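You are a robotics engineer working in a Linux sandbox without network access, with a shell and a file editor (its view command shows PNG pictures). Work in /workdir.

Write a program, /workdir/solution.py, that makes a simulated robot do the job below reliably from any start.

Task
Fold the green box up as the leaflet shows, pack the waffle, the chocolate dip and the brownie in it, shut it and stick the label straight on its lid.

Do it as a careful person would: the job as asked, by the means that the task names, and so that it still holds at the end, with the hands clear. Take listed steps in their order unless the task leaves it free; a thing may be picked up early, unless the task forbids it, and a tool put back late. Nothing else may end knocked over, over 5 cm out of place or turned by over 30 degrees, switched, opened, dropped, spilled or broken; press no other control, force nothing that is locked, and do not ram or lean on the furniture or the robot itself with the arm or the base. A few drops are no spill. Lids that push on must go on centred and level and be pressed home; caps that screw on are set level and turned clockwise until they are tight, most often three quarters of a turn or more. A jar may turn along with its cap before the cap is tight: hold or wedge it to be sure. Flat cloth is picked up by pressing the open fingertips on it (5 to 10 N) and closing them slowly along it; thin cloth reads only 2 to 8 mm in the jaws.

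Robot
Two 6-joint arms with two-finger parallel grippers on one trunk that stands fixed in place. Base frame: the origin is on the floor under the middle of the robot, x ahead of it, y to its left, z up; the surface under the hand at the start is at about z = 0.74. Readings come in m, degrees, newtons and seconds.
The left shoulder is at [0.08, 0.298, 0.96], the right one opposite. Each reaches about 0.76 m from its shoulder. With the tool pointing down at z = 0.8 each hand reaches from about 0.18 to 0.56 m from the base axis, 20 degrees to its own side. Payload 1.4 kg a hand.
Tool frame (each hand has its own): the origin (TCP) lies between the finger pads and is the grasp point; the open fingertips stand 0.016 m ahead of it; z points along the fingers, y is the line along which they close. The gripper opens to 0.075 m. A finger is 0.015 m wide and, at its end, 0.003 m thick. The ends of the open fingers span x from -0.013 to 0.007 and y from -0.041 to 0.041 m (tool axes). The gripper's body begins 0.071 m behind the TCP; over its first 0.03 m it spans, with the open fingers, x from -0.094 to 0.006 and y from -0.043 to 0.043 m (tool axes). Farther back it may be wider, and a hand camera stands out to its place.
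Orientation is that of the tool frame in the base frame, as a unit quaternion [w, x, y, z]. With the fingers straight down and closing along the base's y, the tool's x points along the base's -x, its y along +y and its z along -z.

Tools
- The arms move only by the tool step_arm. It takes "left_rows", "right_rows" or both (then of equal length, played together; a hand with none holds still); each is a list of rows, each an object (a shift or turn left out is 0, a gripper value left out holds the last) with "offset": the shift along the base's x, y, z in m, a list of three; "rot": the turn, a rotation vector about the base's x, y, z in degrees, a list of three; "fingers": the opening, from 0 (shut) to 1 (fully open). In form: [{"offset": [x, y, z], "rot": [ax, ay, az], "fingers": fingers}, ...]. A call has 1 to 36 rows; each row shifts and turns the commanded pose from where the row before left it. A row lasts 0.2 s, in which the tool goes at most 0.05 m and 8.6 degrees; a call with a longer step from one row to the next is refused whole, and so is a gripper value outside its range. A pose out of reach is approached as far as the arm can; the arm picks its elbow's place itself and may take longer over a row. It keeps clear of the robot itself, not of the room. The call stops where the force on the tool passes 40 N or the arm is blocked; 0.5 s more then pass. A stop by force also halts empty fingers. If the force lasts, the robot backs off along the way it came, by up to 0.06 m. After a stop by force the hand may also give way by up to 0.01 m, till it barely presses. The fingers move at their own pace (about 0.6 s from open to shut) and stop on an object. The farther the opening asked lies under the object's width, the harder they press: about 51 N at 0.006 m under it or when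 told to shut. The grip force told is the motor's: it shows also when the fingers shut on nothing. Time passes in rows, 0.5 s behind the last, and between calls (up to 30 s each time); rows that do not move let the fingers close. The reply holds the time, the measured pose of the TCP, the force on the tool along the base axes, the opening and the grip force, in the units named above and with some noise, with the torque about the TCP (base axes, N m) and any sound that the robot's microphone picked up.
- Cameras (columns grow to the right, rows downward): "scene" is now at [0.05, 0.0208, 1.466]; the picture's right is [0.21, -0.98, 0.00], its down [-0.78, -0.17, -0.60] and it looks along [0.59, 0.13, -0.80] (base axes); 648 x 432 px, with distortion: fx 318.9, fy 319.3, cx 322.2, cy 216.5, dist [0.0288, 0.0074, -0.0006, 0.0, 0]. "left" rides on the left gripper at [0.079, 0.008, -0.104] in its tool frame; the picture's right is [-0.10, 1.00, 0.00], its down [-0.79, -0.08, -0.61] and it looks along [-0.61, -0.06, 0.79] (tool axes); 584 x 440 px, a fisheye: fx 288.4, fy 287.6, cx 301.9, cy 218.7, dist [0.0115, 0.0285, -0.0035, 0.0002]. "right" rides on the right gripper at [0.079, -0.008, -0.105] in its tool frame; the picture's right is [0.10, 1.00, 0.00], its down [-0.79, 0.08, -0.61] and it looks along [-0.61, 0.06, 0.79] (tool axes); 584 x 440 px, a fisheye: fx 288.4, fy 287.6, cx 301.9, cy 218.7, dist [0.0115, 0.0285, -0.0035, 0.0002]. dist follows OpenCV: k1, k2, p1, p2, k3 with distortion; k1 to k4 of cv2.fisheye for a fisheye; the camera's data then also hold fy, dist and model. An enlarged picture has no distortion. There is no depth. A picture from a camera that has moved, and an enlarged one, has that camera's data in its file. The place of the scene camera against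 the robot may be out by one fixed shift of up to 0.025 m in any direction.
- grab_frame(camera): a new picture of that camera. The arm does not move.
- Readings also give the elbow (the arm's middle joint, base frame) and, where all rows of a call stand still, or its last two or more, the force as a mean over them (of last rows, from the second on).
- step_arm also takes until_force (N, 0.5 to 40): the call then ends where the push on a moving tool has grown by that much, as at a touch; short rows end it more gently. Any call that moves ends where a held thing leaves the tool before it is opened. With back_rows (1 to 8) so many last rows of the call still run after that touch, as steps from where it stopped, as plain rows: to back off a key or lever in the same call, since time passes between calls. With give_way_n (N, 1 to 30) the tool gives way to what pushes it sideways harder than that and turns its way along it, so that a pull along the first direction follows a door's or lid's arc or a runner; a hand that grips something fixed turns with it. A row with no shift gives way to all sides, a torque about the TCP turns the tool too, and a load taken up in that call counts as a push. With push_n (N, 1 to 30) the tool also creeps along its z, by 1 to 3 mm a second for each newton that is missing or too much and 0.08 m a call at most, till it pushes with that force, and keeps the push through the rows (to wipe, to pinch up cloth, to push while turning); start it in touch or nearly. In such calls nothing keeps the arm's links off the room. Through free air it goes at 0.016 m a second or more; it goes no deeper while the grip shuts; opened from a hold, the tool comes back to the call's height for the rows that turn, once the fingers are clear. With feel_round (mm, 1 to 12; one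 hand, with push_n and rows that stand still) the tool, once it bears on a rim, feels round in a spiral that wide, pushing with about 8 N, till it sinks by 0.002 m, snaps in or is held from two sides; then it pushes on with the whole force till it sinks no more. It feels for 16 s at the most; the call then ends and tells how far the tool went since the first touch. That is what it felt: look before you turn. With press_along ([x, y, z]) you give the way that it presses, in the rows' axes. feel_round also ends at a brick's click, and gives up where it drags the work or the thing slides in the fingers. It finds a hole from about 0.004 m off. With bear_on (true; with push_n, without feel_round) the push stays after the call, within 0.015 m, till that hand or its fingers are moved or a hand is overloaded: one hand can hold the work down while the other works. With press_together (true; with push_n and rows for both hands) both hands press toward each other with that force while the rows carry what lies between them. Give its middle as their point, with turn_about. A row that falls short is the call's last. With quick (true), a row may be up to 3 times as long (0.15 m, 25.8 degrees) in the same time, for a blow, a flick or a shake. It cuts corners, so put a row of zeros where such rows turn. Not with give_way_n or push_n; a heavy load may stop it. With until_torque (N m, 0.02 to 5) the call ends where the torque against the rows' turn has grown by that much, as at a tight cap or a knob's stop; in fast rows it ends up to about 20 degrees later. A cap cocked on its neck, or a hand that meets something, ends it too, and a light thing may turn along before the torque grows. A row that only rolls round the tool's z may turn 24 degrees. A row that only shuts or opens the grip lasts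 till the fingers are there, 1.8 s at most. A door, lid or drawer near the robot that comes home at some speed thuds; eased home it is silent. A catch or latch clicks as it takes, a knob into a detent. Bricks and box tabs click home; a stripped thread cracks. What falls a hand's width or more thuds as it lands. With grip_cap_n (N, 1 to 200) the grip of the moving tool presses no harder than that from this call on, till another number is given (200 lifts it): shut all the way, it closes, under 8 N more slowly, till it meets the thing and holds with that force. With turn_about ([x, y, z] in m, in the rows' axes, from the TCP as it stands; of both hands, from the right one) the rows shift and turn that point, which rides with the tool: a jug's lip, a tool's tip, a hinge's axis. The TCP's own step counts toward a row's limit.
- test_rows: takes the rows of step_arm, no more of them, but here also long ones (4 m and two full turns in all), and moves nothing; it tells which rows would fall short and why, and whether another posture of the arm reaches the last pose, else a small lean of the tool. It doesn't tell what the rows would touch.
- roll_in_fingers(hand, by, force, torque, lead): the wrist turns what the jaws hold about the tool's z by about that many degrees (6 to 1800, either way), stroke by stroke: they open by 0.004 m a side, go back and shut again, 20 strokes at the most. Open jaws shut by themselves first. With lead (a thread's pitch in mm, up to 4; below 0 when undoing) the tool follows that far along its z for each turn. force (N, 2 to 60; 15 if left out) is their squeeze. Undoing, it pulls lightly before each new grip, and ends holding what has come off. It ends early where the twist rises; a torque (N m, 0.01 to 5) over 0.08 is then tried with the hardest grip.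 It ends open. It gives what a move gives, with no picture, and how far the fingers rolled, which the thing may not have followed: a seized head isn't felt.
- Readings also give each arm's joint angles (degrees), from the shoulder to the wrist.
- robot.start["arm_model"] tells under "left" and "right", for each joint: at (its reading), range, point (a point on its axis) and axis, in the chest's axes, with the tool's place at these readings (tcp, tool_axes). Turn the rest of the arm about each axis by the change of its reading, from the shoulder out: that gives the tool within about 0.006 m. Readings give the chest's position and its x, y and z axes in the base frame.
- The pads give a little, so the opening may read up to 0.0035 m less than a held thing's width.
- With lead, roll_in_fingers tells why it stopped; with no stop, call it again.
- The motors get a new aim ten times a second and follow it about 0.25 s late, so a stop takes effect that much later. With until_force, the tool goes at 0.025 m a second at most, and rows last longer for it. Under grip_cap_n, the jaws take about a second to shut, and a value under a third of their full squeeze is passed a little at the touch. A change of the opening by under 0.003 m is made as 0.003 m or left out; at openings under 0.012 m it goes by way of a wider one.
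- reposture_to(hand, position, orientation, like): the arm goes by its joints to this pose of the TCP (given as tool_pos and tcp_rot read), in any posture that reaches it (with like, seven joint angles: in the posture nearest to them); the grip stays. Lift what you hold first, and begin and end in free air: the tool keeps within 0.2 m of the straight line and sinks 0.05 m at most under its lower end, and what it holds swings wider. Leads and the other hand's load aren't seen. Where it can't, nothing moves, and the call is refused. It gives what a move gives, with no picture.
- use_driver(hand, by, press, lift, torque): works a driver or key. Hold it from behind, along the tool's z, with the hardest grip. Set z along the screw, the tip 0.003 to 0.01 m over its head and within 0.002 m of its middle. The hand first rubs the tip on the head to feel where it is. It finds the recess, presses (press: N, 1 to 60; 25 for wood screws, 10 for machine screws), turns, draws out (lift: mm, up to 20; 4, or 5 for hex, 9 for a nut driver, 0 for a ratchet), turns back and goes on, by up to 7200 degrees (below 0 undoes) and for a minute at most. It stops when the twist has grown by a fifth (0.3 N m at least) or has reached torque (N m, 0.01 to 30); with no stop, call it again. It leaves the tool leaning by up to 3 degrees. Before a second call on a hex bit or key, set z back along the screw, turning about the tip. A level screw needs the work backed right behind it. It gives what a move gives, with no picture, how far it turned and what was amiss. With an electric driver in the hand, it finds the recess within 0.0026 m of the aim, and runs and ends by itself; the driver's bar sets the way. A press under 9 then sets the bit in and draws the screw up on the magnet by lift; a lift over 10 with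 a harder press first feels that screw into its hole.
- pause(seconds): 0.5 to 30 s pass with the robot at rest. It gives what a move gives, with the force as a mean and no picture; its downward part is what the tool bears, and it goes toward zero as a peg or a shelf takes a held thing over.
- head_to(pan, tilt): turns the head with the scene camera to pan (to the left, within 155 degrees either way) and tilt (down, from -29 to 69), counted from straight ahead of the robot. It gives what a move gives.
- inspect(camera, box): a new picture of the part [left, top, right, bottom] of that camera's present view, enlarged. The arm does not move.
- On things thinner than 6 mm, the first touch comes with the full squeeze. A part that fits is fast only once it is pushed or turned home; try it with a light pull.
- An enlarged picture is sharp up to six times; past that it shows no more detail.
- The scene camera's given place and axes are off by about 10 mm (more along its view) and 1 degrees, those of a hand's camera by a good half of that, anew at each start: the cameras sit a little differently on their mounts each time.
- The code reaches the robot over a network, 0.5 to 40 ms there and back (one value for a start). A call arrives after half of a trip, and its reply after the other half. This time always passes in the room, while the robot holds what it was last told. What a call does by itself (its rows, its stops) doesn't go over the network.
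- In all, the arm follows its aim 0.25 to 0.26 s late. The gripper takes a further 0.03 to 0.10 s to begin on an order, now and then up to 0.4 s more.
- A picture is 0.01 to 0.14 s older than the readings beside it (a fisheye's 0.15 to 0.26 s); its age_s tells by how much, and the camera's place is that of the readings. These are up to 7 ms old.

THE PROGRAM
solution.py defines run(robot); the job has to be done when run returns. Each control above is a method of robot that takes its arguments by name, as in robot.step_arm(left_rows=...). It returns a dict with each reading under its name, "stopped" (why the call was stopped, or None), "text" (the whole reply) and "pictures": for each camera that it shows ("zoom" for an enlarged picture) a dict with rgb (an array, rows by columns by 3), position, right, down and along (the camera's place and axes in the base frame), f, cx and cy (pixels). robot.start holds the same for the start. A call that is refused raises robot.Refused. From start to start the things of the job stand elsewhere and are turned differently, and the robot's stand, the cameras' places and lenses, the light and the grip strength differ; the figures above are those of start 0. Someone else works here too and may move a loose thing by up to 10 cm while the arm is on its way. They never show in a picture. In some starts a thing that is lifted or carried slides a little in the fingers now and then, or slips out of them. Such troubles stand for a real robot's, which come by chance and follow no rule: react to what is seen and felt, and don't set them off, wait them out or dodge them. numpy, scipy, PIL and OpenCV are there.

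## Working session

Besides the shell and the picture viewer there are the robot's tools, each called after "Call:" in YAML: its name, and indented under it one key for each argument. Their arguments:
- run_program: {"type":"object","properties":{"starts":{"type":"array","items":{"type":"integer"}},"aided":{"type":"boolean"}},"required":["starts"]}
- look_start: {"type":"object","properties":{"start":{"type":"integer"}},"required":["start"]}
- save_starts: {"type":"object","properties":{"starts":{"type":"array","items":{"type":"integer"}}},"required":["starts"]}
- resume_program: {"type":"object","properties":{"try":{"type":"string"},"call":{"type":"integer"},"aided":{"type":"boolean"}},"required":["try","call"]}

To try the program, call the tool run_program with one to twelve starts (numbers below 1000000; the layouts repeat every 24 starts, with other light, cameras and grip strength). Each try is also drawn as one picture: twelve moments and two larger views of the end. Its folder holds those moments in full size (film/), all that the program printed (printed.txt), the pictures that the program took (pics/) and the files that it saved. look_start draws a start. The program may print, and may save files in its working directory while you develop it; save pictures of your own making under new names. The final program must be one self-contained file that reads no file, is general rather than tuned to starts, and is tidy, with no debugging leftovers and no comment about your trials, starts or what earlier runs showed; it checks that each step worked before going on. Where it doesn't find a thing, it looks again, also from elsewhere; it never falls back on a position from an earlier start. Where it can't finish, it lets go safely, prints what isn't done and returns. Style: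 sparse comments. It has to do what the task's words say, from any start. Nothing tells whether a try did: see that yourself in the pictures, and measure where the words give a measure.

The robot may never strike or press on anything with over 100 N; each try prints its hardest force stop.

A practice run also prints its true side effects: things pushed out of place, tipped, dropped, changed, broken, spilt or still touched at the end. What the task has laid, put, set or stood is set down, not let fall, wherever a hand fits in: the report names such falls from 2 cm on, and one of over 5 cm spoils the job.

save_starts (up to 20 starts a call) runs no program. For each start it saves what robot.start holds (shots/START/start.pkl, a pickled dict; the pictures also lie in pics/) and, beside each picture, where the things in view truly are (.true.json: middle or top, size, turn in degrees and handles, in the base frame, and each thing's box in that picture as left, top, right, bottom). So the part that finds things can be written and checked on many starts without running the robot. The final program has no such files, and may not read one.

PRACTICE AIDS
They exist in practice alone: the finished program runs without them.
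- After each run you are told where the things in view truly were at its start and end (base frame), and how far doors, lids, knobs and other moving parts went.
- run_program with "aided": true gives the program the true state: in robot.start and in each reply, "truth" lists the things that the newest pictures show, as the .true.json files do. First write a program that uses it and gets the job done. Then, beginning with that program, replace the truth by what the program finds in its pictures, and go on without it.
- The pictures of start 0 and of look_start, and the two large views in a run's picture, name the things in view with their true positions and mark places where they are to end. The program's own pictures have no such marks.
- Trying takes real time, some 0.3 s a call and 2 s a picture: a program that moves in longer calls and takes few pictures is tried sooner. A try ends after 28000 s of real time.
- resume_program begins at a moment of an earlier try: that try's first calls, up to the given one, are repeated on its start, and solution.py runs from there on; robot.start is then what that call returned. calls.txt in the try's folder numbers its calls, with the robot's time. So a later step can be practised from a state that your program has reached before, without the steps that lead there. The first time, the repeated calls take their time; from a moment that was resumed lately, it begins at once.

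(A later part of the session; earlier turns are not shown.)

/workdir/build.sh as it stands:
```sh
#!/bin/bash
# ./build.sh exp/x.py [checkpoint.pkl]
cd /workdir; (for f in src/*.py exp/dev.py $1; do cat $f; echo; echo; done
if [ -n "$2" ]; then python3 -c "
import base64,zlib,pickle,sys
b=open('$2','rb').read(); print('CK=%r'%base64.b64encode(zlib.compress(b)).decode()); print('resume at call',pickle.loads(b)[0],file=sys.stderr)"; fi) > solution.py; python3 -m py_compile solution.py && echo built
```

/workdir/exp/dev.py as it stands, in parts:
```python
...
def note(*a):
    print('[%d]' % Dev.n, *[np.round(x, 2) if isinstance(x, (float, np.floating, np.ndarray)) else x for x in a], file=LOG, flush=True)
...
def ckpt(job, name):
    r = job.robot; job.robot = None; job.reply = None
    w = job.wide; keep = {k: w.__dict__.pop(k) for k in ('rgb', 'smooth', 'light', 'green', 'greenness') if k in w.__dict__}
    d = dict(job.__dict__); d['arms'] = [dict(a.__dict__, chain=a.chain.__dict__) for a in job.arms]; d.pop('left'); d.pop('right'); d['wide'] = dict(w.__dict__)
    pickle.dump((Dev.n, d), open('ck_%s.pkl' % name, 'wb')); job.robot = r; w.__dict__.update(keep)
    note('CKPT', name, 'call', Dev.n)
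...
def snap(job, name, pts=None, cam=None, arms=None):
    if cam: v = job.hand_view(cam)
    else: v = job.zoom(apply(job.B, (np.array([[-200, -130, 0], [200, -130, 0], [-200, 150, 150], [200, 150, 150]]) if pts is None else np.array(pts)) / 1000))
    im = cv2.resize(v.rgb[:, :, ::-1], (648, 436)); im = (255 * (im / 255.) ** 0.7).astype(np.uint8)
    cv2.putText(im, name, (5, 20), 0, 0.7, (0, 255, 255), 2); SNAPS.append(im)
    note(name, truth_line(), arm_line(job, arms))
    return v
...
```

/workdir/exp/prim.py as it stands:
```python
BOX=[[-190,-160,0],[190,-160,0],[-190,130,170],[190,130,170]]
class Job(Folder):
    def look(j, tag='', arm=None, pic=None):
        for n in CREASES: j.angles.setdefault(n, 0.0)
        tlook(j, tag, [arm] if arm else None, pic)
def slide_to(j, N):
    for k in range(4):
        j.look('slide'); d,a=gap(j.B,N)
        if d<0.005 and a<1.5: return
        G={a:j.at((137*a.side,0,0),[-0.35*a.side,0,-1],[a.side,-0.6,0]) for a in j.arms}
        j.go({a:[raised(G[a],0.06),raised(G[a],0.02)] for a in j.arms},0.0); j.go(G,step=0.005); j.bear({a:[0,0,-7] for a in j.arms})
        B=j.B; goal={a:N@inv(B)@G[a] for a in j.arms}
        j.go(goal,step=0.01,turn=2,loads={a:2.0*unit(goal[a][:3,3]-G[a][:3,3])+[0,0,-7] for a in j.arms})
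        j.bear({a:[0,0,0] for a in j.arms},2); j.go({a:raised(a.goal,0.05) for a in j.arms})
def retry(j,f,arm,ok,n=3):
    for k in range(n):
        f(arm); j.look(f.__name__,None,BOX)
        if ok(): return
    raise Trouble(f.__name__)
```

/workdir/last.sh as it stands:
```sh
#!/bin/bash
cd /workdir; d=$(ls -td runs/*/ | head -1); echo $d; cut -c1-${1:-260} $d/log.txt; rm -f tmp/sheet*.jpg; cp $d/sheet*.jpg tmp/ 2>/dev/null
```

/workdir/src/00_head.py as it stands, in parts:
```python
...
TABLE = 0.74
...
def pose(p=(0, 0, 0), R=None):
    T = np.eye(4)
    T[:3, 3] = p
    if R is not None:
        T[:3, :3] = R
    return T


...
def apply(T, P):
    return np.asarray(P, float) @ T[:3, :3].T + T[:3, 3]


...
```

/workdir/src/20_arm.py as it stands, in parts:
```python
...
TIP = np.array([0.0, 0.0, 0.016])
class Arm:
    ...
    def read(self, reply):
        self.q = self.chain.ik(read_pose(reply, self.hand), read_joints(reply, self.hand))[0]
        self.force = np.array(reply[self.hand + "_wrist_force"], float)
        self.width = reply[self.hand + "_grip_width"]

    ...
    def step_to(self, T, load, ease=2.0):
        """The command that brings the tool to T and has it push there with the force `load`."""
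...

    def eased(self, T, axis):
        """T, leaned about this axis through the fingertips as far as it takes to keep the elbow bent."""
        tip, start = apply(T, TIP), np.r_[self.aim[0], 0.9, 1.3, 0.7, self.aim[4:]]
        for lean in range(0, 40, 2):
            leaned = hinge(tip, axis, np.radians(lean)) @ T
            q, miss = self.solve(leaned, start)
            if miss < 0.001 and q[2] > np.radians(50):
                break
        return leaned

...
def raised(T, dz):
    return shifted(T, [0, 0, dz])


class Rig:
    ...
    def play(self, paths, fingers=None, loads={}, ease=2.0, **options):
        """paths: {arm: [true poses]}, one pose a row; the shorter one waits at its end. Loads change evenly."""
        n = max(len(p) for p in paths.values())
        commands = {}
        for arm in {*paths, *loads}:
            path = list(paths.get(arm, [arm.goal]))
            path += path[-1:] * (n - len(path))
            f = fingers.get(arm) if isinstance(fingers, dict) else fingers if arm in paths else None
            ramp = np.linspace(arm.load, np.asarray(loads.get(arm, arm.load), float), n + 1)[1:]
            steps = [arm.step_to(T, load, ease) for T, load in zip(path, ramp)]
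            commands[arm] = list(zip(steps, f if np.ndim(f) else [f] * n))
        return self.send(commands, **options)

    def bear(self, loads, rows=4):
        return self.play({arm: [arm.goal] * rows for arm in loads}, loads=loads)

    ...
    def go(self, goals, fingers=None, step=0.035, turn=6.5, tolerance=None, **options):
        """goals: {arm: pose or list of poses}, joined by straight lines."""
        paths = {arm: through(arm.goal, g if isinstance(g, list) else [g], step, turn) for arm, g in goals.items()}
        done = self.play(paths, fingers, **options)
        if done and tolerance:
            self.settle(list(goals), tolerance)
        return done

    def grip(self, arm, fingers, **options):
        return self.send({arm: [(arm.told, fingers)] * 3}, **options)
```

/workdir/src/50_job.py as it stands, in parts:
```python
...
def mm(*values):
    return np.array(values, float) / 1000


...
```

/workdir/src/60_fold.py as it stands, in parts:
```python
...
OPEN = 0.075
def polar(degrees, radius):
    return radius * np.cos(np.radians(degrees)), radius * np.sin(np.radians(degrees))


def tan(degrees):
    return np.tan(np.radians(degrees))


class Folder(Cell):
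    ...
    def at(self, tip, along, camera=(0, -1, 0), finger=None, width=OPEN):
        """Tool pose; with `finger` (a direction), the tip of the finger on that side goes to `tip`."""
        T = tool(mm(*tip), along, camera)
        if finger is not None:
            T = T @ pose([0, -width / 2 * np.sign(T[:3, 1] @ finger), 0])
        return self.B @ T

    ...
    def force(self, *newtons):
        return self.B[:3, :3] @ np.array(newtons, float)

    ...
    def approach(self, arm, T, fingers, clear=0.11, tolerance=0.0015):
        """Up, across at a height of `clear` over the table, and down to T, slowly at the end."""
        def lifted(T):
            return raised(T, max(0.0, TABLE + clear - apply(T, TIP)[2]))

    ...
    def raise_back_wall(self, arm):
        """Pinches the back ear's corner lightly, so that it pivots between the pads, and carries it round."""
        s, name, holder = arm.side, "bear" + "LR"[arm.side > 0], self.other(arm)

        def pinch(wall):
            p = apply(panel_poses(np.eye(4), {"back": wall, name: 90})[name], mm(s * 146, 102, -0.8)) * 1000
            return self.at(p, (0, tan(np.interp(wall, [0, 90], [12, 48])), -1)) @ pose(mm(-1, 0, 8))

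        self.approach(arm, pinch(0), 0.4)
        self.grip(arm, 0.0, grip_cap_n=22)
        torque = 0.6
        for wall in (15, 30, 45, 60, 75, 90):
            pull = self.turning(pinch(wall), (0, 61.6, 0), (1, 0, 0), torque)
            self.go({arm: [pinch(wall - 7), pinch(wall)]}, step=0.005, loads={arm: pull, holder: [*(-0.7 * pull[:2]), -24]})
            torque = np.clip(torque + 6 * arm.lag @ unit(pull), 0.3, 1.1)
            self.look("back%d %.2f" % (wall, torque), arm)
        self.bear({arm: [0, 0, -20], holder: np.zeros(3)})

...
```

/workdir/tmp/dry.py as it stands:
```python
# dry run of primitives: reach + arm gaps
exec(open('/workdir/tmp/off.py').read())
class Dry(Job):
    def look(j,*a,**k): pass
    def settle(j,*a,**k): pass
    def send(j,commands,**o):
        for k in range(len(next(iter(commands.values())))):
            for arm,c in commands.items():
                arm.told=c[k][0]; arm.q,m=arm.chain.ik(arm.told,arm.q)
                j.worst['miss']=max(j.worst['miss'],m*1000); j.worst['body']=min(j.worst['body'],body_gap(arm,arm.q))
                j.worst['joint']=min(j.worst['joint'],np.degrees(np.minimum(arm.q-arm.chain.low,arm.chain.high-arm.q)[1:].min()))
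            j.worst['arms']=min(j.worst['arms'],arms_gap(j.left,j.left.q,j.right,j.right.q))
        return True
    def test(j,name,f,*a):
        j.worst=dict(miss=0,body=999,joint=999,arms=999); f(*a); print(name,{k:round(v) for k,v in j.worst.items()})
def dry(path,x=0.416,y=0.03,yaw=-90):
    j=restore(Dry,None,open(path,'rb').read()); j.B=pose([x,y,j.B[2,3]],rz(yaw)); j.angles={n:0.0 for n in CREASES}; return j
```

Call:
resume_program:
  try: "runs/033_start0"
  call: 181
  aided: true

```text
start 0: the program ran to its end; ended at 342 s after 42 calls; force stops 0; side effects: waffle box right front ear is still touched; waffle box right back ear is still touched; picture: runs/036_start0/film.png
truly, at the start (base frame, m): green box middle [0.432, 0.085, 0.741], turned -76.0 degrees; waffle middle [0.457, 0.403, 0.749], turned 129.0 degrees; green box inside top [0.435, 0.086, 0.743], turned -76.0 degrees; chocolate dip middle [0.32, 0.573, 0.748], turned -28.0 degrees; brownie middle [0.336, 0.398, 0.748], turned 170.0 degrees; label middle [0.402, -0.283, 0.815], turned -84.0 degrees; label feeder middle [0.439, -0.279, 0.777], turned -84.0 degrees; green box left inner wall middle [0.379, 0.29, 0.741], turned to 0.0 degrees (shut 90.0, open 0.0); green box left front ear middle [0.309, 0.185, 0.741], turned to -0.0 degrees (shut 90.0, open 0.0); green box left wall top middle [0.388, 0.255, 0.741], turned to 0.0 degrees (shut 90.0, open 0.0); green box left outer wall middle [0.397, 0.219, 0.741], turned to 0.0 degrees (shut 90.0, open 0.0); green box left back ear middle [0.491, 0.233, 0.741], turned to 0.0 degrees (shut 90.0, open 0.0); green box front wall middle [0.339, 0.062, 0.741], turned to 0.0 degrees (shut 90.0, open 0.0); green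 box right inner wall middle [0.485, -0.119, 0.741], turned to 0.0 degrees (shut 90.0, open 0.0); green box back wall middle [0.524, 0.109, 0.741], turned to -0.0 degrees (shut 90.0, open 0.0); green box right front ear middle [0.372, -0.062, 0.741], turned to -0.0 degrees (shut 90.0, open 0.0)
truly, at the end (base frame, m): green box middle [0.431, 0.036, 0.741], turned -84.0 degrees; waffle middle [0.457, 0.403, 0.749], turned 129.0 degrees; green box inside top [0.435, 0.036, 0.743], turned -84.0 degrees; chocolate dip middle [0.32, 0.573, 0.748], turned -28.0 degrees; brownie middle [0.336, 0.398, 0.748], turned 170.0 degrees; label middle [0.402, -0.283, 0.815], turned -84.0 degrees; green box right back ear middle [0.474, -0.059, 0.773], turned to 92.2 degrees (shut 90.0, open 0.0); green box right front ear middle [0.402, -0.067, 0.778], turned to 92.1 degrees (shut 90.0, open 0.0); green box left wall top middle [0.421, 0.136, 0.812], turned to 44.9 degrees (shut 90.0, open 0.0); green box right outer wall middle [0.445, -0.101, 0.742], turned to 0.1 degrees (shut 90.0, open 0.0); green box left front ear middle [0.382, 0.131, 0.778], turned to 89.7 degrees (shut 90.0, open 0.0); green box left inner wall middle [0.422, 0.12, 0.784], turned to 110.4 degrees (shut 90.0, open 0.0); green box left outer wall middle [0.42, 0.139, 0.776], turned to 89.6 degrees (shut 90.0, open 0.0); green box right wall top middle [0.449, -0.138, 0.742], turned to 0.1 degrees (shut 90.0, open 0.0); green box right lid wing middle [0.502, -0.075, 0.87], turned to 0.7 degrees (shut 90.0, open 0.0); green box left lid wing middle [0.48, 0.159, 0.87], turned to -3.0 degrees (shut 90.0, open 0.0)
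truly, parts that move: green box left inner wall turns from 90 (shut) to 0 (open) degrees: 0 at the start, 0 to 117.2 on the way, 110.4 at the end; green box left front ear turns from 90 (shut) to 0 (open) degrees: -0 at the start, -0 to 96.2 on the way, 89.7 at the end; green box left wall top turns from 90 (shut) to 0 (open) degrees: 0 at the start, 0 to 67.8 on the way, 44.9 at the end; green box left outer wall turns from 90 (shut) to 0 (open) degrees: 0 at the start, 0 to 90.4 on the way, 89.6 at the end; green box left back ear turns from 90 (shut) to 0 (open) degrees: 0 at the start, 0 to 91.9 on the way, 91.9 at the end; green box front wall turns from 90 (shut) to 0 (open) degrees: 0 at the start, 0 to 78.4 on the way, 78.4 at the end; green box right inner wall turns from 90 (shut) to 0 (open) degrees: 0 at the start, 0 to 0 on the way, -0 at the end; green box back wall turns from 90 (shut) to 0 (open) degrees: -0 at the start, -0 to 87.4 on the way, 87.3 at the end
```

```bash
cd /workdir && ./last.sh
```

```text
runs/036_start0/
[182]  box [0.425, 0.035, 0.741] -87 tilt 0 | F=78 feL=91 oL=32 tL=1 feR=91 beR=94 
[189] back15 0.59 box [0.425, 0.035, 0.741] -87 tilt 0 | F=78 B=13 feL=91 oL=32 feR=91 beR=90 wR=1 r tip [98.8 91.1 48. ] err [-2.  -1.   0.4] F [-2. 12. -4.] w3
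[191] back30 0.58 box [0.425, 0.035, 0.741] -88 tilt 0 | F=78 B=27 feL=91 oL=32 feR=91 beR=89 wR=1 r tip [97.9 76.6 55.4] err [-2.1 -2.   2.3] F [-2. 12. -1.] w2
[193] back45 0.56 box [0.425, 0.035, 0.741] -88 tilt 0 | F=78 B=42 feL=91 oL=32 feR=91 beR=89 wR=1 r tip [97.9 59.1 59.1] err [-2.9 -3.4  4.4] F [-2. 10.  3.] w2
[195] back60 0.53 box [0.425, 0.035, 0.741] -88 tilt 0 | F=78 B=56 feL=91 oL=32 feR=91 beR=89 wR=1 r tip [97.9 41.6 57.7] err [-2.9 -5.9  5.6] F [0. 7. 7.] w2
[197] back75 0.51 box [0.425, 0.035, 0.741] -88 tilt 0 | F=78 B=70 feL=91 oL=32 feR=91 beR=90 wR=1 r tip [97.8 25.9 52.5] err [-3.  -7.8  6.8] F [ 0.  3. 11.] w2
[199] back90 0.48 box [0.425, 0.035, 0.741] -88 tilt 0 | F=78 B=87 feL=91 oL=32 feR=91 beR=90 wR=1 r tip [97.5 10.1 40.2] err [ -3.3 -12.1   4.4] F [ 2. -5. 23.] w3
[201] back box [0.425, 0.035, 0.741] -88 tilt 0 | F=78 B=87 feL=91 oL=32 feR=91 beR=90 wR=1 r tip [100.1   7.9  35.2] err [ -0.7 -14.3  -0.6] F [  1. -11.  33.] w2
[201] CKPT back call 201
[203] free box [0.425, 0.035, 0.741] -88 tilt 0 | F=78 B=87 lid=-1 feL=91 feR=91 beR=90 wR=1 r tip [100.2   7.9  35.1] err [ -0.6 -14.3  -0.7] F [  2. -10.  32.] w2
[203] CKPT free call 203
[206] up box [0.425, 0.035, 0.741] -88 tilt 0 | feL=91 oL=87 tL=5 iL=4 feR=91 beR=90 wR=1 l tip [-130.3   -6.6  105.3] err [ 2.8 -1.6  2.8] F [-1. -3.  0.] w58
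[208] 135 box [0.425, 0.035, 0.741] -88 tilt 0 | feL=92 oL=90 tL=36 iL=14 feR=91 beR=90 wR=1 l tip [-92.   -7.8  87.9] err [ 1.5 -2.8 -0.3] F [-2.  1.  3.] w58
[210] 180 box [0.425, 0.035, 0.741] -88 tilt 0 | feL=96 oL=90 tL=68 iL=27 feR=91 beR=90 wR=1 l tip [-82.   -7.3  54.3] err [-1.8 -2.3 -1.2] F [1. 1. 4.] w58
[212] 200 box [0.425, 0.035, 0.741] -87 tilt 0 | F=78 feL=96 oL=90 tL=60 iL=53 feR=91 beR=90 wR=1 l tip [-79.5  -5.7  45. ] err [-0.1 -0.7  2.1] F [-2. -3.  3.] w55
[214] 220 box [0.425, 0.035, 0.741] -87 tilt 0 | F=78 feL=94 oL=90 tL=54 iL=79 feR=91 beR=90 wR=1 l tip [-83.8  -5.1  38.2] err [-0.4 -0.1  3.6] F [-1. -4.  5.] w42
[215] STOPPED stopped in row 3 (left hand): the held thing left the tool; the commanded pose is now the measured one
[215] TEXT ['stopped in row 3 (left hand): the held thing left the tool; the commanded pose is now the measured one']
[217] 240 box [0.431, 0.036, 0.742] -84 tilt 0 | feL=90 oL=89 tL=47 iL=102 wL=-2 feR=92 beR=92 wR=1 l tip [-90.   -5.   34.9] err [-0.3  0.9 -0.1] F [-1.  1. -0.] w31
[220] shut box [0.431, 0.036, 0.741] -84 tilt 0 | feL=90 oL=90 tL=50 iL=117 wL=-2 feR=92 beR=92 wR=1 l tip [-97.9  -4.8  32.4] err [ 2.1  0.2 11.4] F [-3. -6. 12.] w16
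[223] end box [0.431, 0.036, 0.741] -84 tilt 0 | feL=90 oL=90 tL=45 iL=110 wL=-3 feR=92 beR=92 wR=1 l tip [-98.1 -32.3  89.4] err [1.9 4.4 0.4] F [-1.  1. -2.] w30
[223] 
[223] CKPT end call 223
```

View /workdir/tmp/sheet0.jpg

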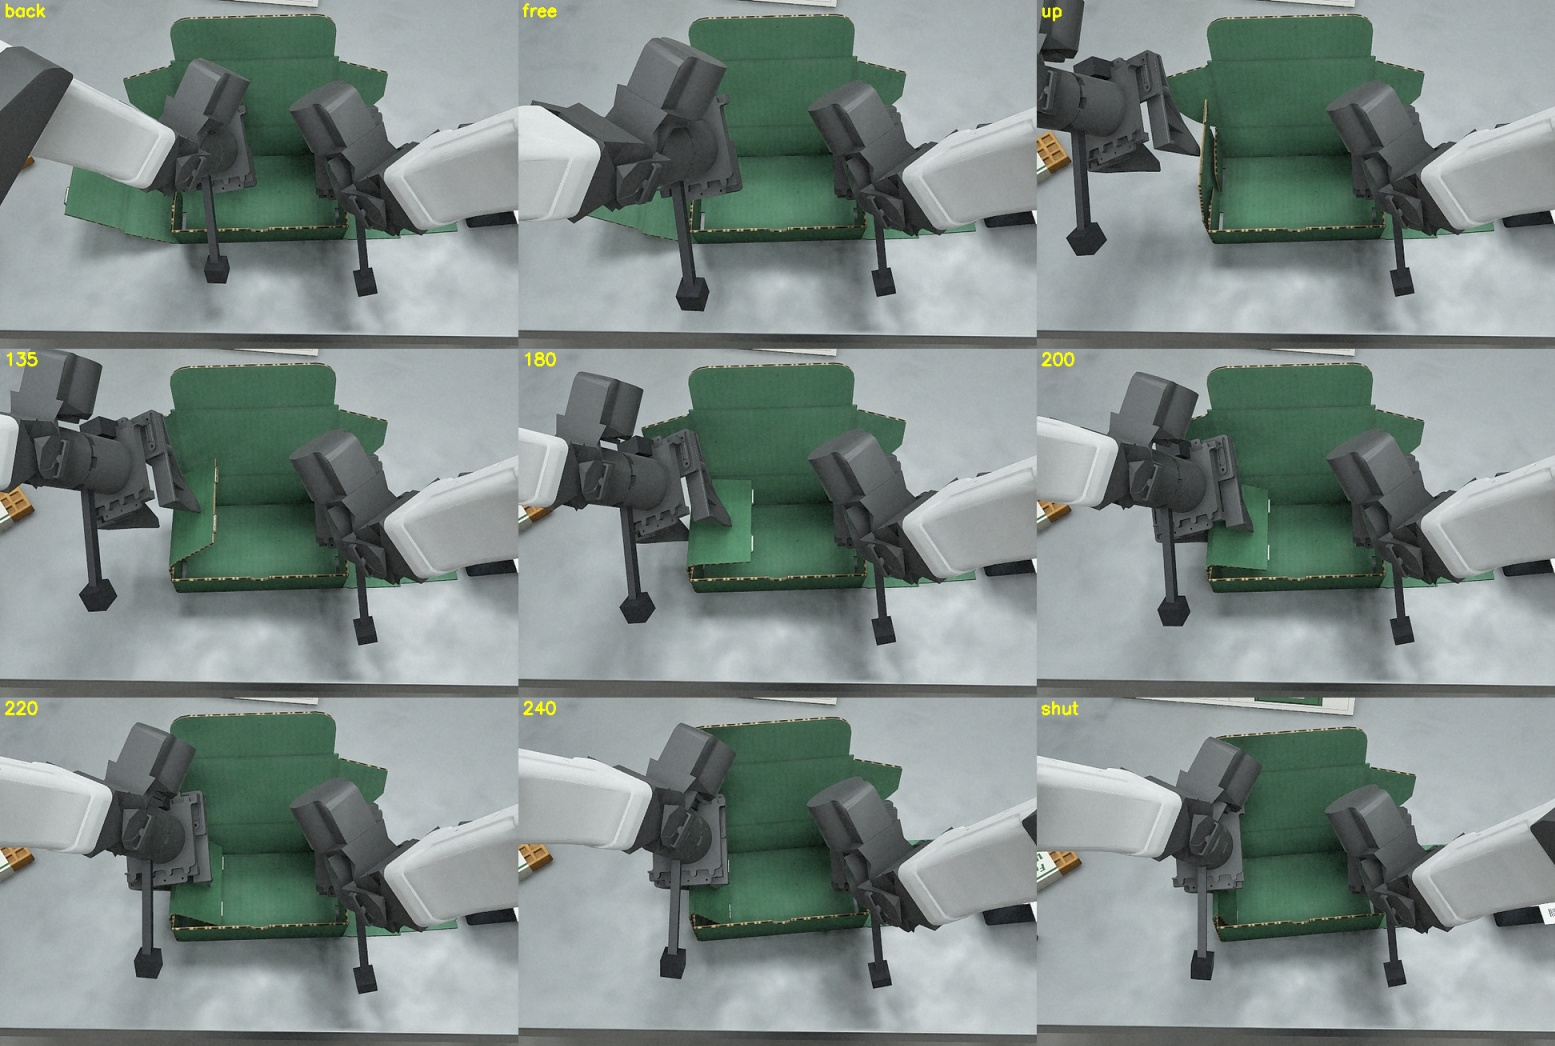

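```bash
cd /workdir
python3 - <<'E'
p='src/60_fold.py'; s=open(p).read()
a=s.index('        self.bear({arm: [0, 0, -20], holder: np.zeros(3)})')
s=s[:a]+'''        self.play({arm: [arm.T] * 4}, loads={arm: [0, 0, -18], holder: np.zeros(3)})

    def right_front_wall(self, arm):
        def tip(v):
            return self.at((arm.side * 65, v, 50), (-arm.side * 0.2, tan(25), -1))

        self.approach(arm, tip(-90), 0.0, tolerance=None)
        self.go({arm: tip(-60)}, step=0.006, loads={arm: self.force(0, 3, 0)})
        self.look("righted", arm)
        self.go({arm: [tip(-80), raised(tip(-80), 0.05)]}, step=0.012, loads={arm: np.zeros(3)})

    def roll_side(self, arm):
        """One fingertip pushes the side up and over; the other then backs the outer wall while the jaws close."""
        s, width = arm.side, 0.05

        def tip(a, z, lean=30):
            return self.at((s * a, -5, z), (-s * tan(lean), tan(25), -1), finger=(-s, 0, 0), width=width)

        def push(poses, a, z):
            self.go({arm: poses}, step=0.008, turn=3, loads={arm: self.force(s * a, 0, z)})

        def about(centre, radius, angle):
            return np.add(centre, polar(angle, radius))

        first = self.angles["outer" + "LR"[s > 0]]
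        a, z = about((103.3, 0), 139.2, first)
        self.approach(arm, tip(a + 16, z - 22), width / OPEN, clear=0.16, tolerance=None)
        push([tip(*about((108, 0), 112, w)) for w in np.linspace(first + 5, 90, 6)], -1.5, 0)
        push([tip(*about((104, 68), 43, w)) for w in (105, 120, 135)], -3, -3)
        push([tip(*about((103, 70), 42, w)) for w in (150, 165, 180)], 0, -4)
        self.look("180", arm)
        push([tip(60, 55, 20), tip(59, 40, 10)], 0, -3)
        self.look("215", arm)
        push([tip(63, 25, 0)], 0, -3)
        self.look("230", arm, BOX)
        self.grip(arm, 0.0, grip_cap_n=30)
        self.look("shut", arm, BOX)
        self.go({arm: tip(75, 25, 0)}, step=0.006)
        self.look("shut", arm, BOX)
        self.grip(arm, 0.4)
        self.go({arm: arm.goal @ pose([0, 0, -0.075])}, loads={arm: np.zeros(3)})
'''
open(p,'w').write(s)
E
cat > exp/f2.py <<'E'
def experiment(j):
    L,R=j.arms; A=j.angles; j.look()
    j.right_front_wall(R); j.look('r')
    j.raise_back_wall(R); ckpt(j,'back')
    j.go({L:[L.goal@pose([0,0,-0.12])]}); j.look('free',R); ckpt(j,'free')
    if A['back']<80: return
    j.roll_side(L); j.look('end',L,BOX); note(j.heard)
E
sed -i 's/            self.look("back%d %.2f" % (wall, torque), arm)\n//' src/60_fold.py; sed -i '/self.look("back%d/d' src/60_fold.py
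cat > tmp/r2.py <<'E'
exec(open('/workdir/tmp/dry.py').read())
j=dry('runs/033_start0/ck_earR.pkl',0.42,0.035,-87); L,R=j.arms; A=j.angles
A.update(front=85,fearR=91,fearL=91,bearL=92,outerL=32)
j.test('r',j.right_front_wall,R)
E
python3 tmp/r2.py; ./build.sh "exp/prim.py exp/f2.py" runs/033_start0/ck_earR.pkl
```

```text
r {'miss': 0, 'body': 32, 'joint': 49, 'arms': 24}
builtresume at call 181
```

Call:
resume_program:
  try: "runs/033_start0"
  call: 181
  aided: true

```text
start 0: the program ran to its end; ended at 303 s after 6 calls; force stops 0; side effects: waffle box is still touched; picture: runs/037_start0/film.png
truly, at the start (base frame, m): green box middle [0.432, 0.085, 0.741], turned -76.0 degrees; waffle middle [0.457, 0.403, 0.749], turned 129.0 degrees; green box inside top [0.435, 0.086, 0.743], turned -76.0 degrees; chocolate dip middle [0.32, 0.573, 0.748], turned -28.0 degrees; brownie middle [0.336, 0.398, 0.748], turned 170.0 degrees; label middle [0.402, -0.283, 0.815], turned -84.0 degrees; label feeder middle [0.439, -0.279, 0.777], turned -84.0 degrees; green box left inner wall middle [0.379, 0.29, 0.741], turned to 0.0 degrees (shut 90.0, open 0.0); green box left front ear middle [0.309, 0.185, 0.741], turned to -0.0 degrees (shut 90.0, open 0.0); green box left wall top middle [0.388, 0.255, 0.741], turned to 0.0 degrees (shut 90.0, open 0.0); green box left outer wall middle [0.397, 0.219, 0.741], turned to 0.0 degrees (shut 90.0, open 0.0); green box left back ear middle [0.491, 0.233, 0.741], turned to 0.0 degrees (shut 90.0, open 0.0); green box front wall middle [0.339, 0.062, 0.741], turned to 0.0 degrees (shut 90.0, open 0.0); green box right inner wall middle [0.485, -0.119, 0.741], turned to 0.0 degrees (shut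 90.0, open 0.0); green box back wall middle [0.524, 0.109, 0.741], turned to -0.0 degrees (shut 90.0, open 0.0); green box right front ear middle [0.372, -0.062, 0.741], turned to -0.0 degrees (shut 90.0, open 0.0)
truly, at the end (base frame, m): green box middle [0.43, 0.034, 0.741], turned -85.0 degrees; waffle middle [0.457, 0.403, 0.749], turned 129.0 degrees; green box inside top [0.434, 0.035, 0.743], turned -85.0 degrees; chocolate dip middle [0.32, 0.573, 0.748], turned -28.0 degrees; brownie middle [0.336, 0.398, 0.748], turned 170.0 degrees; label middle [0.402, -0.283, 0.815], turned -84.0 degrees; green box front wall middle [0.368, 0.029, 0.775], turned to 88.7 degrees (shut 90.0, open 0.0); green box back wall middle [0.525, 0.042, 0.741], turned to 0.0 degrees (shut 90.0, open 0.0); green box left front ear middle [0.387, 0.131, 0.775], turned to 90.7 degrees (shut 90.0, open 0.0); green box right front ear middle [0.404, -0.068, 0.775], turned to 90.8 degrees (shut 90.0, open 0.0); green box left outer wall middle [0.419, 0.166, 0.759], turned to 31.7 degrees (shut 90.0, open 0.0); green box left wall top middle [0.416, 0.198, 0.779], turned to 1.0 degrees (shut 90.0, open 0.0); green box right back ear middle [0.532, -0.055, 0.769], turned to 94.5 degrees (shut 90.0, open 0.0); green box right outer wall middle [0.442, -0.103, 0.742], turned to 0.0 degrees (shut 90.0, open 0.0); green box right wall top middle [0.445, -0.14, 0.742], turned to 0.1 degrees (shut 90.0, open 0.0); green box left inner wall middle [0.414, 0.228, 0.8], turned to 1.1 degrees (shut 90.0, open 0.0)
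truly, parts that move: green box left inner wall turns from 90 (shut) to 0 (open) degrees: 0 at the start, 0 to 1.1 on the way, 1.1 at the end; green box left front ear turns from 90 (shut) to 0 (open) degrees: -0 at the start, -0 to 90.7 on the way, 90.7 at the end; green box left wall top turns from 90 (shut) to 0 (open) degrees: 0 at the start, 0 to 1.1 on the way, 1 at the end; green box left outer wall turns from 90 (shut) to 0 (open) degrees: 0 at the start, 0 to 32.3 on the way, 31.7 at the end; green box left back ear turns from 90 (shut) to 0 (open) degrees: 0 at the start, 0 to 0 on the way, 0 at the end; green box front wall turns from 90 (shut) to 0 (open) degrees: 0 at the start, 0 to 92.2 on the way, 88.7 at the end; green box right inner wall turns from 90 (shut) to 0 (open) degrees: 0 at the start, 0 to 0 on the way, -0 at the end; green box back wall turns from 90 (shut) to 0 (open) degrees: -0 at the start, -0 to -0 on the way, 0 at the end
```

```bash
cd /workdir && ./last.sh
```

```text
runs/037_start0/
[182]  box [0.425, 0.035, 0.741] -87 tilt 0 | F=78 feL=91 oL=32 tL=1 feR=91 beR=94 
[185] righted box [0.43, 0.034, 0.741] -85 tilt 0 | F=92 feL=91 oL=32 tL=1 feR=91 beR=94 r tip [ 65.3 -74.1  51.6] err [ 4.  -6.6  1.6] F [ 4. -8.  5.] w0
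[187] r box [0.43, 0.034, 0.741] -85 tilt 0 | F=89 feL=91 oL=32 tL=1 iL=1 feR=91 beR=94 
[187] Traceback (most recent call last):
  File "solution.py", line 1017, in run
    experiment(job)
    ~~~~~~~~~~^^^^^
  File "solution.py", line 1078, in experiment
    j.raise_back_wall(R); ckpt(j,'back')
    ~~~~~~~~~~~~~~~~~^^^
  File "solution.py", line 902, in raise_back_wall
    self.approach(arm, pinch(0), 0.4)
    ~~~~~~~~~~~~~^^^^^^^^^^^^^^^^^^^^
  File "solution.py", line 768, in approach
    if self.play({arm: path + line(path[-1], T, 0.006)}, fingers, {arm: np.zeros(3)}) and tolerance:
       ~~~~~~~~~^^^^^^^^^^^^^^^^^^^^^^^^^^^^^^^^^^^^^^^^^^^^^^^^^^^^^^^^^^^^^^^^^^^^^
  File "solution.py", line 473, in play
    steps = [arm.step_to(T, load, ease) for T, load in zip(path, ramp)]
             ~~~~~~~~~~~^^^^^^^^^^^^^^^
  File "solution.py", line 356, in step_to
    raise Trouble("a place is out of the %s arm's reach" % self.hand)
<run_path>.Trouble: a place is out of the right arm's reach

[187] CKPT end call 187
```

```bash
cd /workdir && python3 - <<'E'
p='src/60_fold.py'; s=open(p).read()
s=s.replace('''            return raised(T, max(0.0, TABLE + clear - apply(T, TIP)[2]))''','''            return arm.eased(raised(T, max(0.0, TABLE + clear - apply(T, TIP)[2])), self.B[:3, 0], 35)''')
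s=s.replace('''            return self.at(p, (0, tan(np.interp(wall, [0, 90], [12, 48])), -1)) @ pose(mm(-1, 0, 8))''','''            T = self.at(p, (0, tan(np.interp(wall, [0, 90], [12, 48])), -1))
            return arm.eased(T, self.B[:3, 0]) @ pose(mm(-1, 0, 8))''')
s=s.replace('''        self.go({arm: tip(-60)}, step=0.006, loads={arm: self.force(0, 3, 0)})
        self.look("righted", arm)
        self.go({arm: [tip(-80), raised(tip(-80), 0.05)]}, step=0.012, loads={arm: np.zeros(3)})''','''        self.go({arm: tip(-68)}, step=0.006, loads={arm: self.force(0, 2, 0)})
        self.look("righted", arm)
        self.go({arm: [tip(-85), raised(tip(-85), 0.05)]}, step=0.012, loads={arm: np.zeros(3)})''')
open(p,'w').write(s)
p='src/20_arm.py'; s=open(p).read()
s=s.replace("def eased(self, T, axis):","def eased(self, T, axis, elbow=50):").replace("q[2] > np.radians(50)","q[2] > np.radians(elbow)")
s=s.replace('''        commands = {}
        for arm in {*paths, *loads}:''','''        commands, before = {}, [dict(vars(arm)) for arm in self.arms]
        for arm in {*paths, *loads}:''')
s=s.replace('''            steps = [arm.step_to(T, load, ease) for T, load in zip(path, ramp)]
''','''            try:
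                steps = [arm.step_to(T, load, ease) for T, load in zip(path, ramp)]
            except Trouble:
                for each, state in zip(self.arms, before):
                    vars(each).update(state)
                raise
''')
open(p,'w').write(s)
E
./build.sh "exp/prim.py exp/f2.py" runs/033_start0/ck_earR.pkl
```

```text
builtresume at call 181
```

Call:
resume_program:
  try: "runs/033_start0"
  call: 181
  aided: true

```text
start 0: the program ran to its end; ended at 345 s after 35 calls; force stops 0; side effects: waffle box right back ear is still touched; waffle box right front ear is still touched; picture: runs/038_start0/film.png
truly, at the start (base frame, m): green box middle [0.432, 0.085, 0.741], turned -76.0 degrees; waffle middle [0.457, 0.403, 0.749], turned 129.0 degrees; green box inside top [0.435, 0.086, 0.743], turned -76.0 degrees; chocolate dip middle [0.32, 0.573, 0.748], turned -28.0 degrees; brownie middle [0.336, 0.398, 0.748], turned 170.0 degrees; label middle [0.402, -0.283, 0.815], turned -84.0 degrees; label feeder middle [0.439, -0.279, 0.777], turned -84.0 degrees; green box left inner wall middle [0.379, 0.29, 0.741], turned to 0.0 degrees (shut 90.0, open 0.0); green box left front ear middle [0.309, 0.185, 0.741], turned to -0.0 degrees (shut 90.0, open 0.0); green box left wall top middle [0.388, 0.255, 0.741], turned to 0.0 degrees (shut 90.0, open 0.0); green box left outer wall middle [0.397, 0.219, 0.741], turned to 0.0 degrees (shut 90.0, open 0.0); green box left back ear middle [0.491, 0.233, 0.741], turned to 0.0 degrees (shut 90.0, open 0.0); green box front wall middle [0.339, 0.062, 0.741], turned to 0.0 degrees (shut 90.0, open 0.0); green box right inner wall middle [0.485, -0.119, 0.741],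 turned to 0.0 degrees (shut 90.0, open 0.0); green box back wall middle [0.524, 0.109, 0.741], turned to -0.0 degrees (shut 90.0, open 0.0); green box right front ear middle [0.372, -0.062, 0.741], turned to -0.0 degrees (shut 90.0, open 0.0)
truly, at the end (base frame, m): green box middle [0.425, 0.035, 0.741], turned -87.0 degrees; waffle middle [0.457, 0.403, 0.749], turned 129.0 degrees; green box inside top [0.429, 0.035, 0.743], turned -87.0 degrees; chocolate dip middle [0.32, 0.573, 0.748], turned -28.0 degrees; brownie middle [0.336, 0.398, 0.748], turned 170.0 degrees; label middle [0.402, -0.283, 0.815], turned -84.0 degrees; green box right back ear middle [0.464, -0.063, 0.775], turned to 89.7 degrees (shut 90.0, open 0.0); green box right front ear middle [0.395, -0.066, 0.774], turned to 91.6 degrees (shut 90.0, open 0.0); green box left inner wall middle [0.42, 0.149, 0.816], turned to 46.5 degrees (shut 90.0, open 0.0); green box right outer wall middle [0.431, -0.103, 0.742], turned to 0.1 degrees (shut 90.0, open 0.0); green box left front ear middle [0.386, 0.133, 0.774], turned to 89.3 degrees (shut 90.0, open 0.0); green box left wall top middle [0.418, 0.18, 0.798], turned to 55.9 degrees (shut 90.0, open 0.0); green box right wall top middle [0.433, -0.14, 0.742], turned to 0.1 degrees (shut 90.0, open 0.0); green box left outer wall middle [0.419, 0.159, 0.768], turned to 51.1 degrees (shut 90.0, open 0.0); green box right lid wing middle [0.496, -0.079, 0.87], turned to 0.7 degrees (shut 90.0, open 0.0); green box left lid wing middle [0.486, 0.155, 0.87], turned to 0.0 degrees (shut 90.0, open 0.0)
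truly, parts that move: green box left inner wall turns from 90 (shut) to 0 (open) degrees: 0 at the start, 0 to 89.5 on the way, 46.5 at the end; green box left front ear turns from 90 (shut) to 0 (open) degrees: -0 at the start, -0 to 90.7 on the way, 89.3 at the end; green box left wall top turns from 90 (shut) to 0 (open) degrees: 0 at the start, 0 to 99.6 on the way, 55.9 at the end; green box left outer wall turns from 90 (shut) to 0 (open) degrees: 0 at the start, 0 to 90.4 on the way, 51.1 at the end; green box left back ear turns from 90 (shut) to 0 (open) degrees: 0 at the start, 0 to 0 on the way, 0 at the end; green box front wall turns from 90 (shut) to 0 (open) degrees: 0 at the start, 0 to 92.2 on the way, 89.3 at the end; green box right inner wall turns from 90 (shut) to 0 (open) degrees: 0 at the start, 0 to 0 on the way, -0 at the end; green box back wall turns from 90 (shut) to 0 (open) degrees: -0 at the start, -0 to 88.3 on the way, 88.3 at the end
```

```bash
cd /workdir && ./last.sh
```

```text
runs/038_start0/
[182]  box [0.425, 0.035, 0.741] -87 tilt 0 | F=78 feL=91 oL=32 tL=1 feR=91 beR=94 
[185] righted box [0.425, 0.035, 0.741] -87 tilt 0 | F=92 feL=91 oL=32 tL=1 feR=91 beR=94 r tip [ 66.3 -74.6  50.6] err [ 1.4 -6.4  0.6] F [ 3. -8.  3.] w0
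[187] r box [0.425, 0.035, 0.741] -87 tilt 0 | F=89 feL=91 oL=32 tL=1 feR=91 beR=94 
[198] CKPT back call 198
[200] free box [0.425, 0.035, 0.741] -88 tilt 0 | F=89 B=88 lid=-1 feL=91 feR=91 beR=90 wR=1 r tip [99.7  8.7 39.7] err [ 2.  -2.  -1.2] F [ 1. -2. 23.] w2
[200] CKPT free call 200
[205] 180 box [0.425, 0.035, 0.741] -87 tilt 0 | F=89 feL=91 oL=87 tL=90 iL=11 feR=91 beR=90 wR=1 l tip [-87.6  -5.3  53.3] err [-4.8 -0.5 -4.2] F [0. 1. 4.] w50
[207] 215 box [0.425, 0.035, 0.741] -87 tilt 0 | F=89 feL=91 oL=90 tL=100 iL=24 feR=91 beR=90 wR=1 l tip [-81.   -4.6  37.9] err [2.7 0.4 2.2] F [-2. -3.  2.] w50
[209] 230 box [0.425, 0.035, 0.741] -87 tilt 0 | F=89 B=88 feL=90 oL=90 tL=100 iL=37 feR=91 beR=90 wR=1 l tip [-82.   -3.9  26.7] err [6.  1.1 1.7] F [-1. -2.  2.] w50
[211] shut box [0.425, 0.035, 0.741] -87 tilt 0 | F=89 B=88 feL=90 oL=90 tL=90 iL=73 feR=92 beR=90 wR=1 l tip [-92.5  -4.4  24.5] err [-4.6  0.5 -0.5] F [-5. -1.  4.] w22
[213] shut box [0.425, 0.035, 0.742] -87 tilt 0 | F=89 B=88 feL=90 oL=89 tL=80 iL=90 feR=92 beR=90 wR=1 l tip [-96.7  -5.   24.7] err [ 3.3  0.  -0.3] F [1. 1. 1.] w17
[216] end box [0.425, 0.035, 0.741] -87 tilt 0 | B=88 feL=89 oL=51 tL=56 iL=46 feR=92 beR=90 wR=1 l tip [-97.1 -28.9  98.9] err [2.9 7.8 6. ] F [ 0. -0. -1.] w30
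[216] 
[216] CKPT end call 216
```

```bash
cd /workdir && python3 - <<'E'
p='src/60_fold.py'; s=open(p).read()
a=s.index('        self.look("180", arm)')
s=s[:a]+'''        push([tip(60, 55, 20), tip(59, 40, 10), tip(68, 25, 0)], 0, -3)
        self.grip(arm, 0.33, grip_cap_n=30)
        self.look("25", arm)
        push([tip(70, 12, 0)], 0, -2)
        self.look("low", arm)
        for cap in (15, 30, 45, 200):
            self.grip(arm, 0.0, grip_cap_n=cap)
            self.look("shut %d %s %s" % (cap, self.reply[arm.hand + "_grasp_force"], self.heard), arm)
        self.grip(arm, 0.4)
        self.go({arm: arm.goal @ pose([0, 0, -0.085])}, loads={arm: np.zeros(3)})
'''
open(p,'w').write(s)
E
cat > exp/f3.py <<'E'
def experiment(j):
    L,R=j.arms; A=j.angles; j.look()
    j.roll_side(L); j.look('end',L,BOX); note(j.heard)
E
./build.sh "exp/prim.py exp/f3.py" runs/038_start0/ck_free.pkl
```

```text
builtresume at call 200
```

Call:
resume_program:
  try: "runs/038_start0"
  call: 200
  aided: true

```text
start 0: the program ran to its end; ended at 348 s after 21 calls; force stops 0; side effects: waffle box right back ear is still touched; waffle box right front ear is still touched; picture: runs/039_start0/film.png
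truly, at the start (base frame, m): green box middle [0.432, 0.085, 0.741], turned -76.0 degrees; waffle middle [0.457, 0.403, 0.749], turned 129.0 degrees; green box inside top [0.435, 0.086, 0.743], turned -76.0 degrees; chocolate dip middle [0.32, 0.573, 0.748], turned -28.0 degrees; brownie middle [0.336, 0.398, 0.748], turned 170.0 degrees; label middle [0.402, -0.283, 0.815], turned -84.0 degrees; label feeder middle [0.439, -0.279, 0.777], turned -84.0 degrees; green box left inner wall middle [0.379, 0.29, 0.741], turned to 0.0 degrees (shut 90.0, open 0.0); green box left front ear middle [0.309, 0.185, 0.741], turned to -0.0 degrees (shut 90.0, open 0.0); green box left wall top middle [0.388, 0.255, 0.741], turned to 0.0 degrees (shut 90.0, open 0.0); green box left outer wall middle [0.397, 0.219, 0.741], turned to 0.0 degrees (shut 90.0, open 0.0); green box left back ear middle [0.491, 0.233, 0.741], turned to 0.0 degrees (shut 90.0, open 0.0); green box front wall middle [0.339, 0.062, 0.741], turned to 0.0 degrees (shut 90.0, open 0.0); green box right inner wall middle [0.485, -0.119, 0.741], turned to 0.0 degrees (shut 90.0, open 0.0); green box back wall middle [0.524, 0.109, 0.741], turned to -0.0 degrees (shut 90.0, open 0.0); green box right front ear middle [0.372, -0.062, 0.741], turned to -0.0 degrees (shut 90.0, open 0.0)
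truly, at the end (base frame, m): green box middle [0.425, 0.035, 0.741], turned -87.0 degrees; waffle middle [0.457, 0.403, 0.749], turned 129.0 degrees; green box inside top [0.429, 0.035, 0.743], turned -87.0 degrees; chocolate dip middle [0.32, 0.573, 0.748], turned -28.0 degrees; brownie middle [0.336, 0.398, 0.748], turned 170.0 degrees; label middle [0.402, -0.283, 0.815], turned -84.0 degrees; green box right back ear middle [0.464, -0.063, 0.775], turned to 89.8 degrees (shut 90.0, open 0.0); green box right front ear middle [0.395, -0.066, 0.774], turned to 91.6 degrees (shut 90.0, open 0.0); green box left inner wall middle [0.42, 0.148, 0.816], turned to 45.8 degrees (shut 90.0, open 0.0); green box right outer wall middle [0.431, -0.102, 0.742], turned to 0.4 degrees (shut 90.0, open 0.0); green box left front ear middle [0.386, 0.133, 0.774], turned to 89.3 degrees (shut 90.0, open 0.0); green box left wall top middle [0.418, 0.179, 0.798], turned to 57.3 degrees (shut 90.0, open 0.0); green box right wall top middle [0.433, -0.14, 0.742], turned to 0.1 degrees (shut 90.0, open 0.0); green box left outer wall middle [0.419, 0.159, 0.768], turned to 51.6 degrees (shut 90.0, open 0.0); green box right lid wing middle [0.496, -0.079, 0.87], turned to 0.7 degrees (shut 90.0, open 0.0); green box left back ear middle [0.455, 0.137, 0.775], turned to 89.4 degrees (shut 90.0, open 0.0)
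truly, parts that move: green box left inner wall turns from 90 (shut) to 0 (open) degrees: 0 at the start, 0 to 84.4 on the way, 45.8 at the end; green box left front ear turns from 90 (shut) to 0 (open) degrees: -0 at the start, -0 to 90.7 on the way, 89.3 at the end; green box left wall top turns from 90 (shut) to 0 (open) degrees: 0 at the start, 0 to 99.6 on the way, 57.3 at the end; green box left outer wall turns from 90 (shut) to 0 (open) degrees: 0 at the start, 0 to 90.4 on the way, 51.6 at the end; green box left back ear turns from 90 (shut) to 0 (open) degrees: 0 at the start, 0 to 89.4 on the way, 89.4 at the end; green box front wall turns from 90 (shut) to 0 (open) degrees: 0 at the start, 0 to 92.2 on the way, 89.3 at the end; green box right inner wall turns from 90 (shut) to 0 (open) degrees: 0 at the start, 0 to 0 on the way, -0 at the end; green box back wall turns from 90 (shut) to 0 (open) degrees: -0 at the start, -0 to 88.3 on the way, 88.3 at the end
```

```bash
cd /workdir && ./last.sh
```

```text
runs/039_start0/
[201]  box [0.425, 0.035, 0.741] -88 tilt 0 | F=89 B=88 lid=-1 feL=91 feR=91 beR=90 wR=1 
[208] 25 box [0.425, 0.035, 0.741] -87 tilt 0 | F=89 B=88 feL=90 oL=90 tL=99 iL=62 feR=91 beR=90 wR=1 l tip [-93.3  -3.7  25.4] err [-0.3  1.   0.4] F [-1. -1.  2.] w24
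[210] low box [0.425, 0.035, 0.741] -87 tilt 0 | F=89 B=88 feL=90 oL=90 tL=99 iL=62 feR=91 beR=90 wR=1 l tip [-93.3  -4.7  23.7] err [ 1.7  0.3 11.7] F [ 0. -4. 16.] w24
[212] shut 15 14.7  box [0.425, 0.035, 0.741] -87 tilt 0 | F=89 B=88 feL=90 oL=90 tL=99 iL=62 feR=91 beR=90 wR=1 l tip [-93.4  -4.5  23.7] err [ 1.6  0.5 11.7] F [ 0. -2. 15.] w24
[214] shut 30 27.2  box [0.425, 0.035, 0.741] -87 tilt 0 | F=89 B=88 feL=90 oL=90 tL=92 iL=70 feR=91 beR=90 wR=1 l tip [-93.7  -4.5  23.7] err [ 1.3  0.5 11.7] F [-1. -3. 16.] w22
[216] shut 45 37.5  box [0.425, 0.035, 0.741] -87 tilt 0 | F=89 B=88 feL=90 oL=90 tL=86 iL=79 feR=91 beR=90 wR=1 l tip [-94.3  -5.1  23.8] err [ 0.7 -0.1 11.8] F [-2. -4. 14.] w20
[218] shut 200 43.6  box [0.425, 0.035, 0.741] -87 tilt 0 | F=89 B=88 feL=90 oL=90 tL=82 iL=84 feR=91 beR=90 wR=1 l tip [-94.4  -5.3  23.8] err [ 0.6 -0.3 11.8] F [-2. -4. 16.] w19
[219] TEXT ["left hand out of reach, approached as far as the arm can: row 1 (row 1: the arm can't take that pose from this posture; short by 0.0 m and 3.0 degrees)"]
[221] end box [0.425, 0.035, 0.741] -87 tilt 0 | B=88 feL=89 oL=52 tL=57 iL=46 feR=92 beR=90 wR=1 l tip [-90.9 -33.2  96.6] err [4.1 7.8 7.5] F [-0. -0. -1.] w30
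[221] 
[221] CKPT end call 221
```

```bash
cd /workdir
python3 - <<'E'
p='src/60_fold.py'; s=open(p).read()
a=s.index('        push([tip(60, 55, 20)')
s=s[:a]+'''        push([tip(60, 55, 20), tip(59, 40, 10), tip(64, 25, 0), tip(69, 14, -12)], 0, -2)
        self.look("low", arm, BOX)
        snap(self, "low", cam=arm, arms=[])
        for cap in (15, 30, 200):
            self.grip(arm, 0.0, grip_cap_n=cap)
            self.look("shut %d %s %s" % (cap, self.reply[arm.hand + "_grasp_force"], self.heard), arm)
        snap(self, "shut", cam=arm, arms=[])
        for k in range(2):
            if self.heard: break
            self.grip(arm, 0.4)
            self.grip(arm, 0.0)
            self.look("again %s %s" % (self.reply[arm.hand + "_grasp_force"], self.heard), arm)
        self.grip(arm, 0.45)
        self.go({arm: [tip(75, 30, 0), tip(75, 30, 0) @ pose([0, 0, -0.075])]}, loads={arm: np.zeros(3)})
'''
open(p,'w').write(s)
E
./build.sh "exp/prim.py exp/f3.py" runs/038_start0/ck_free.pkl
```

```text
builtresume at call 200
```

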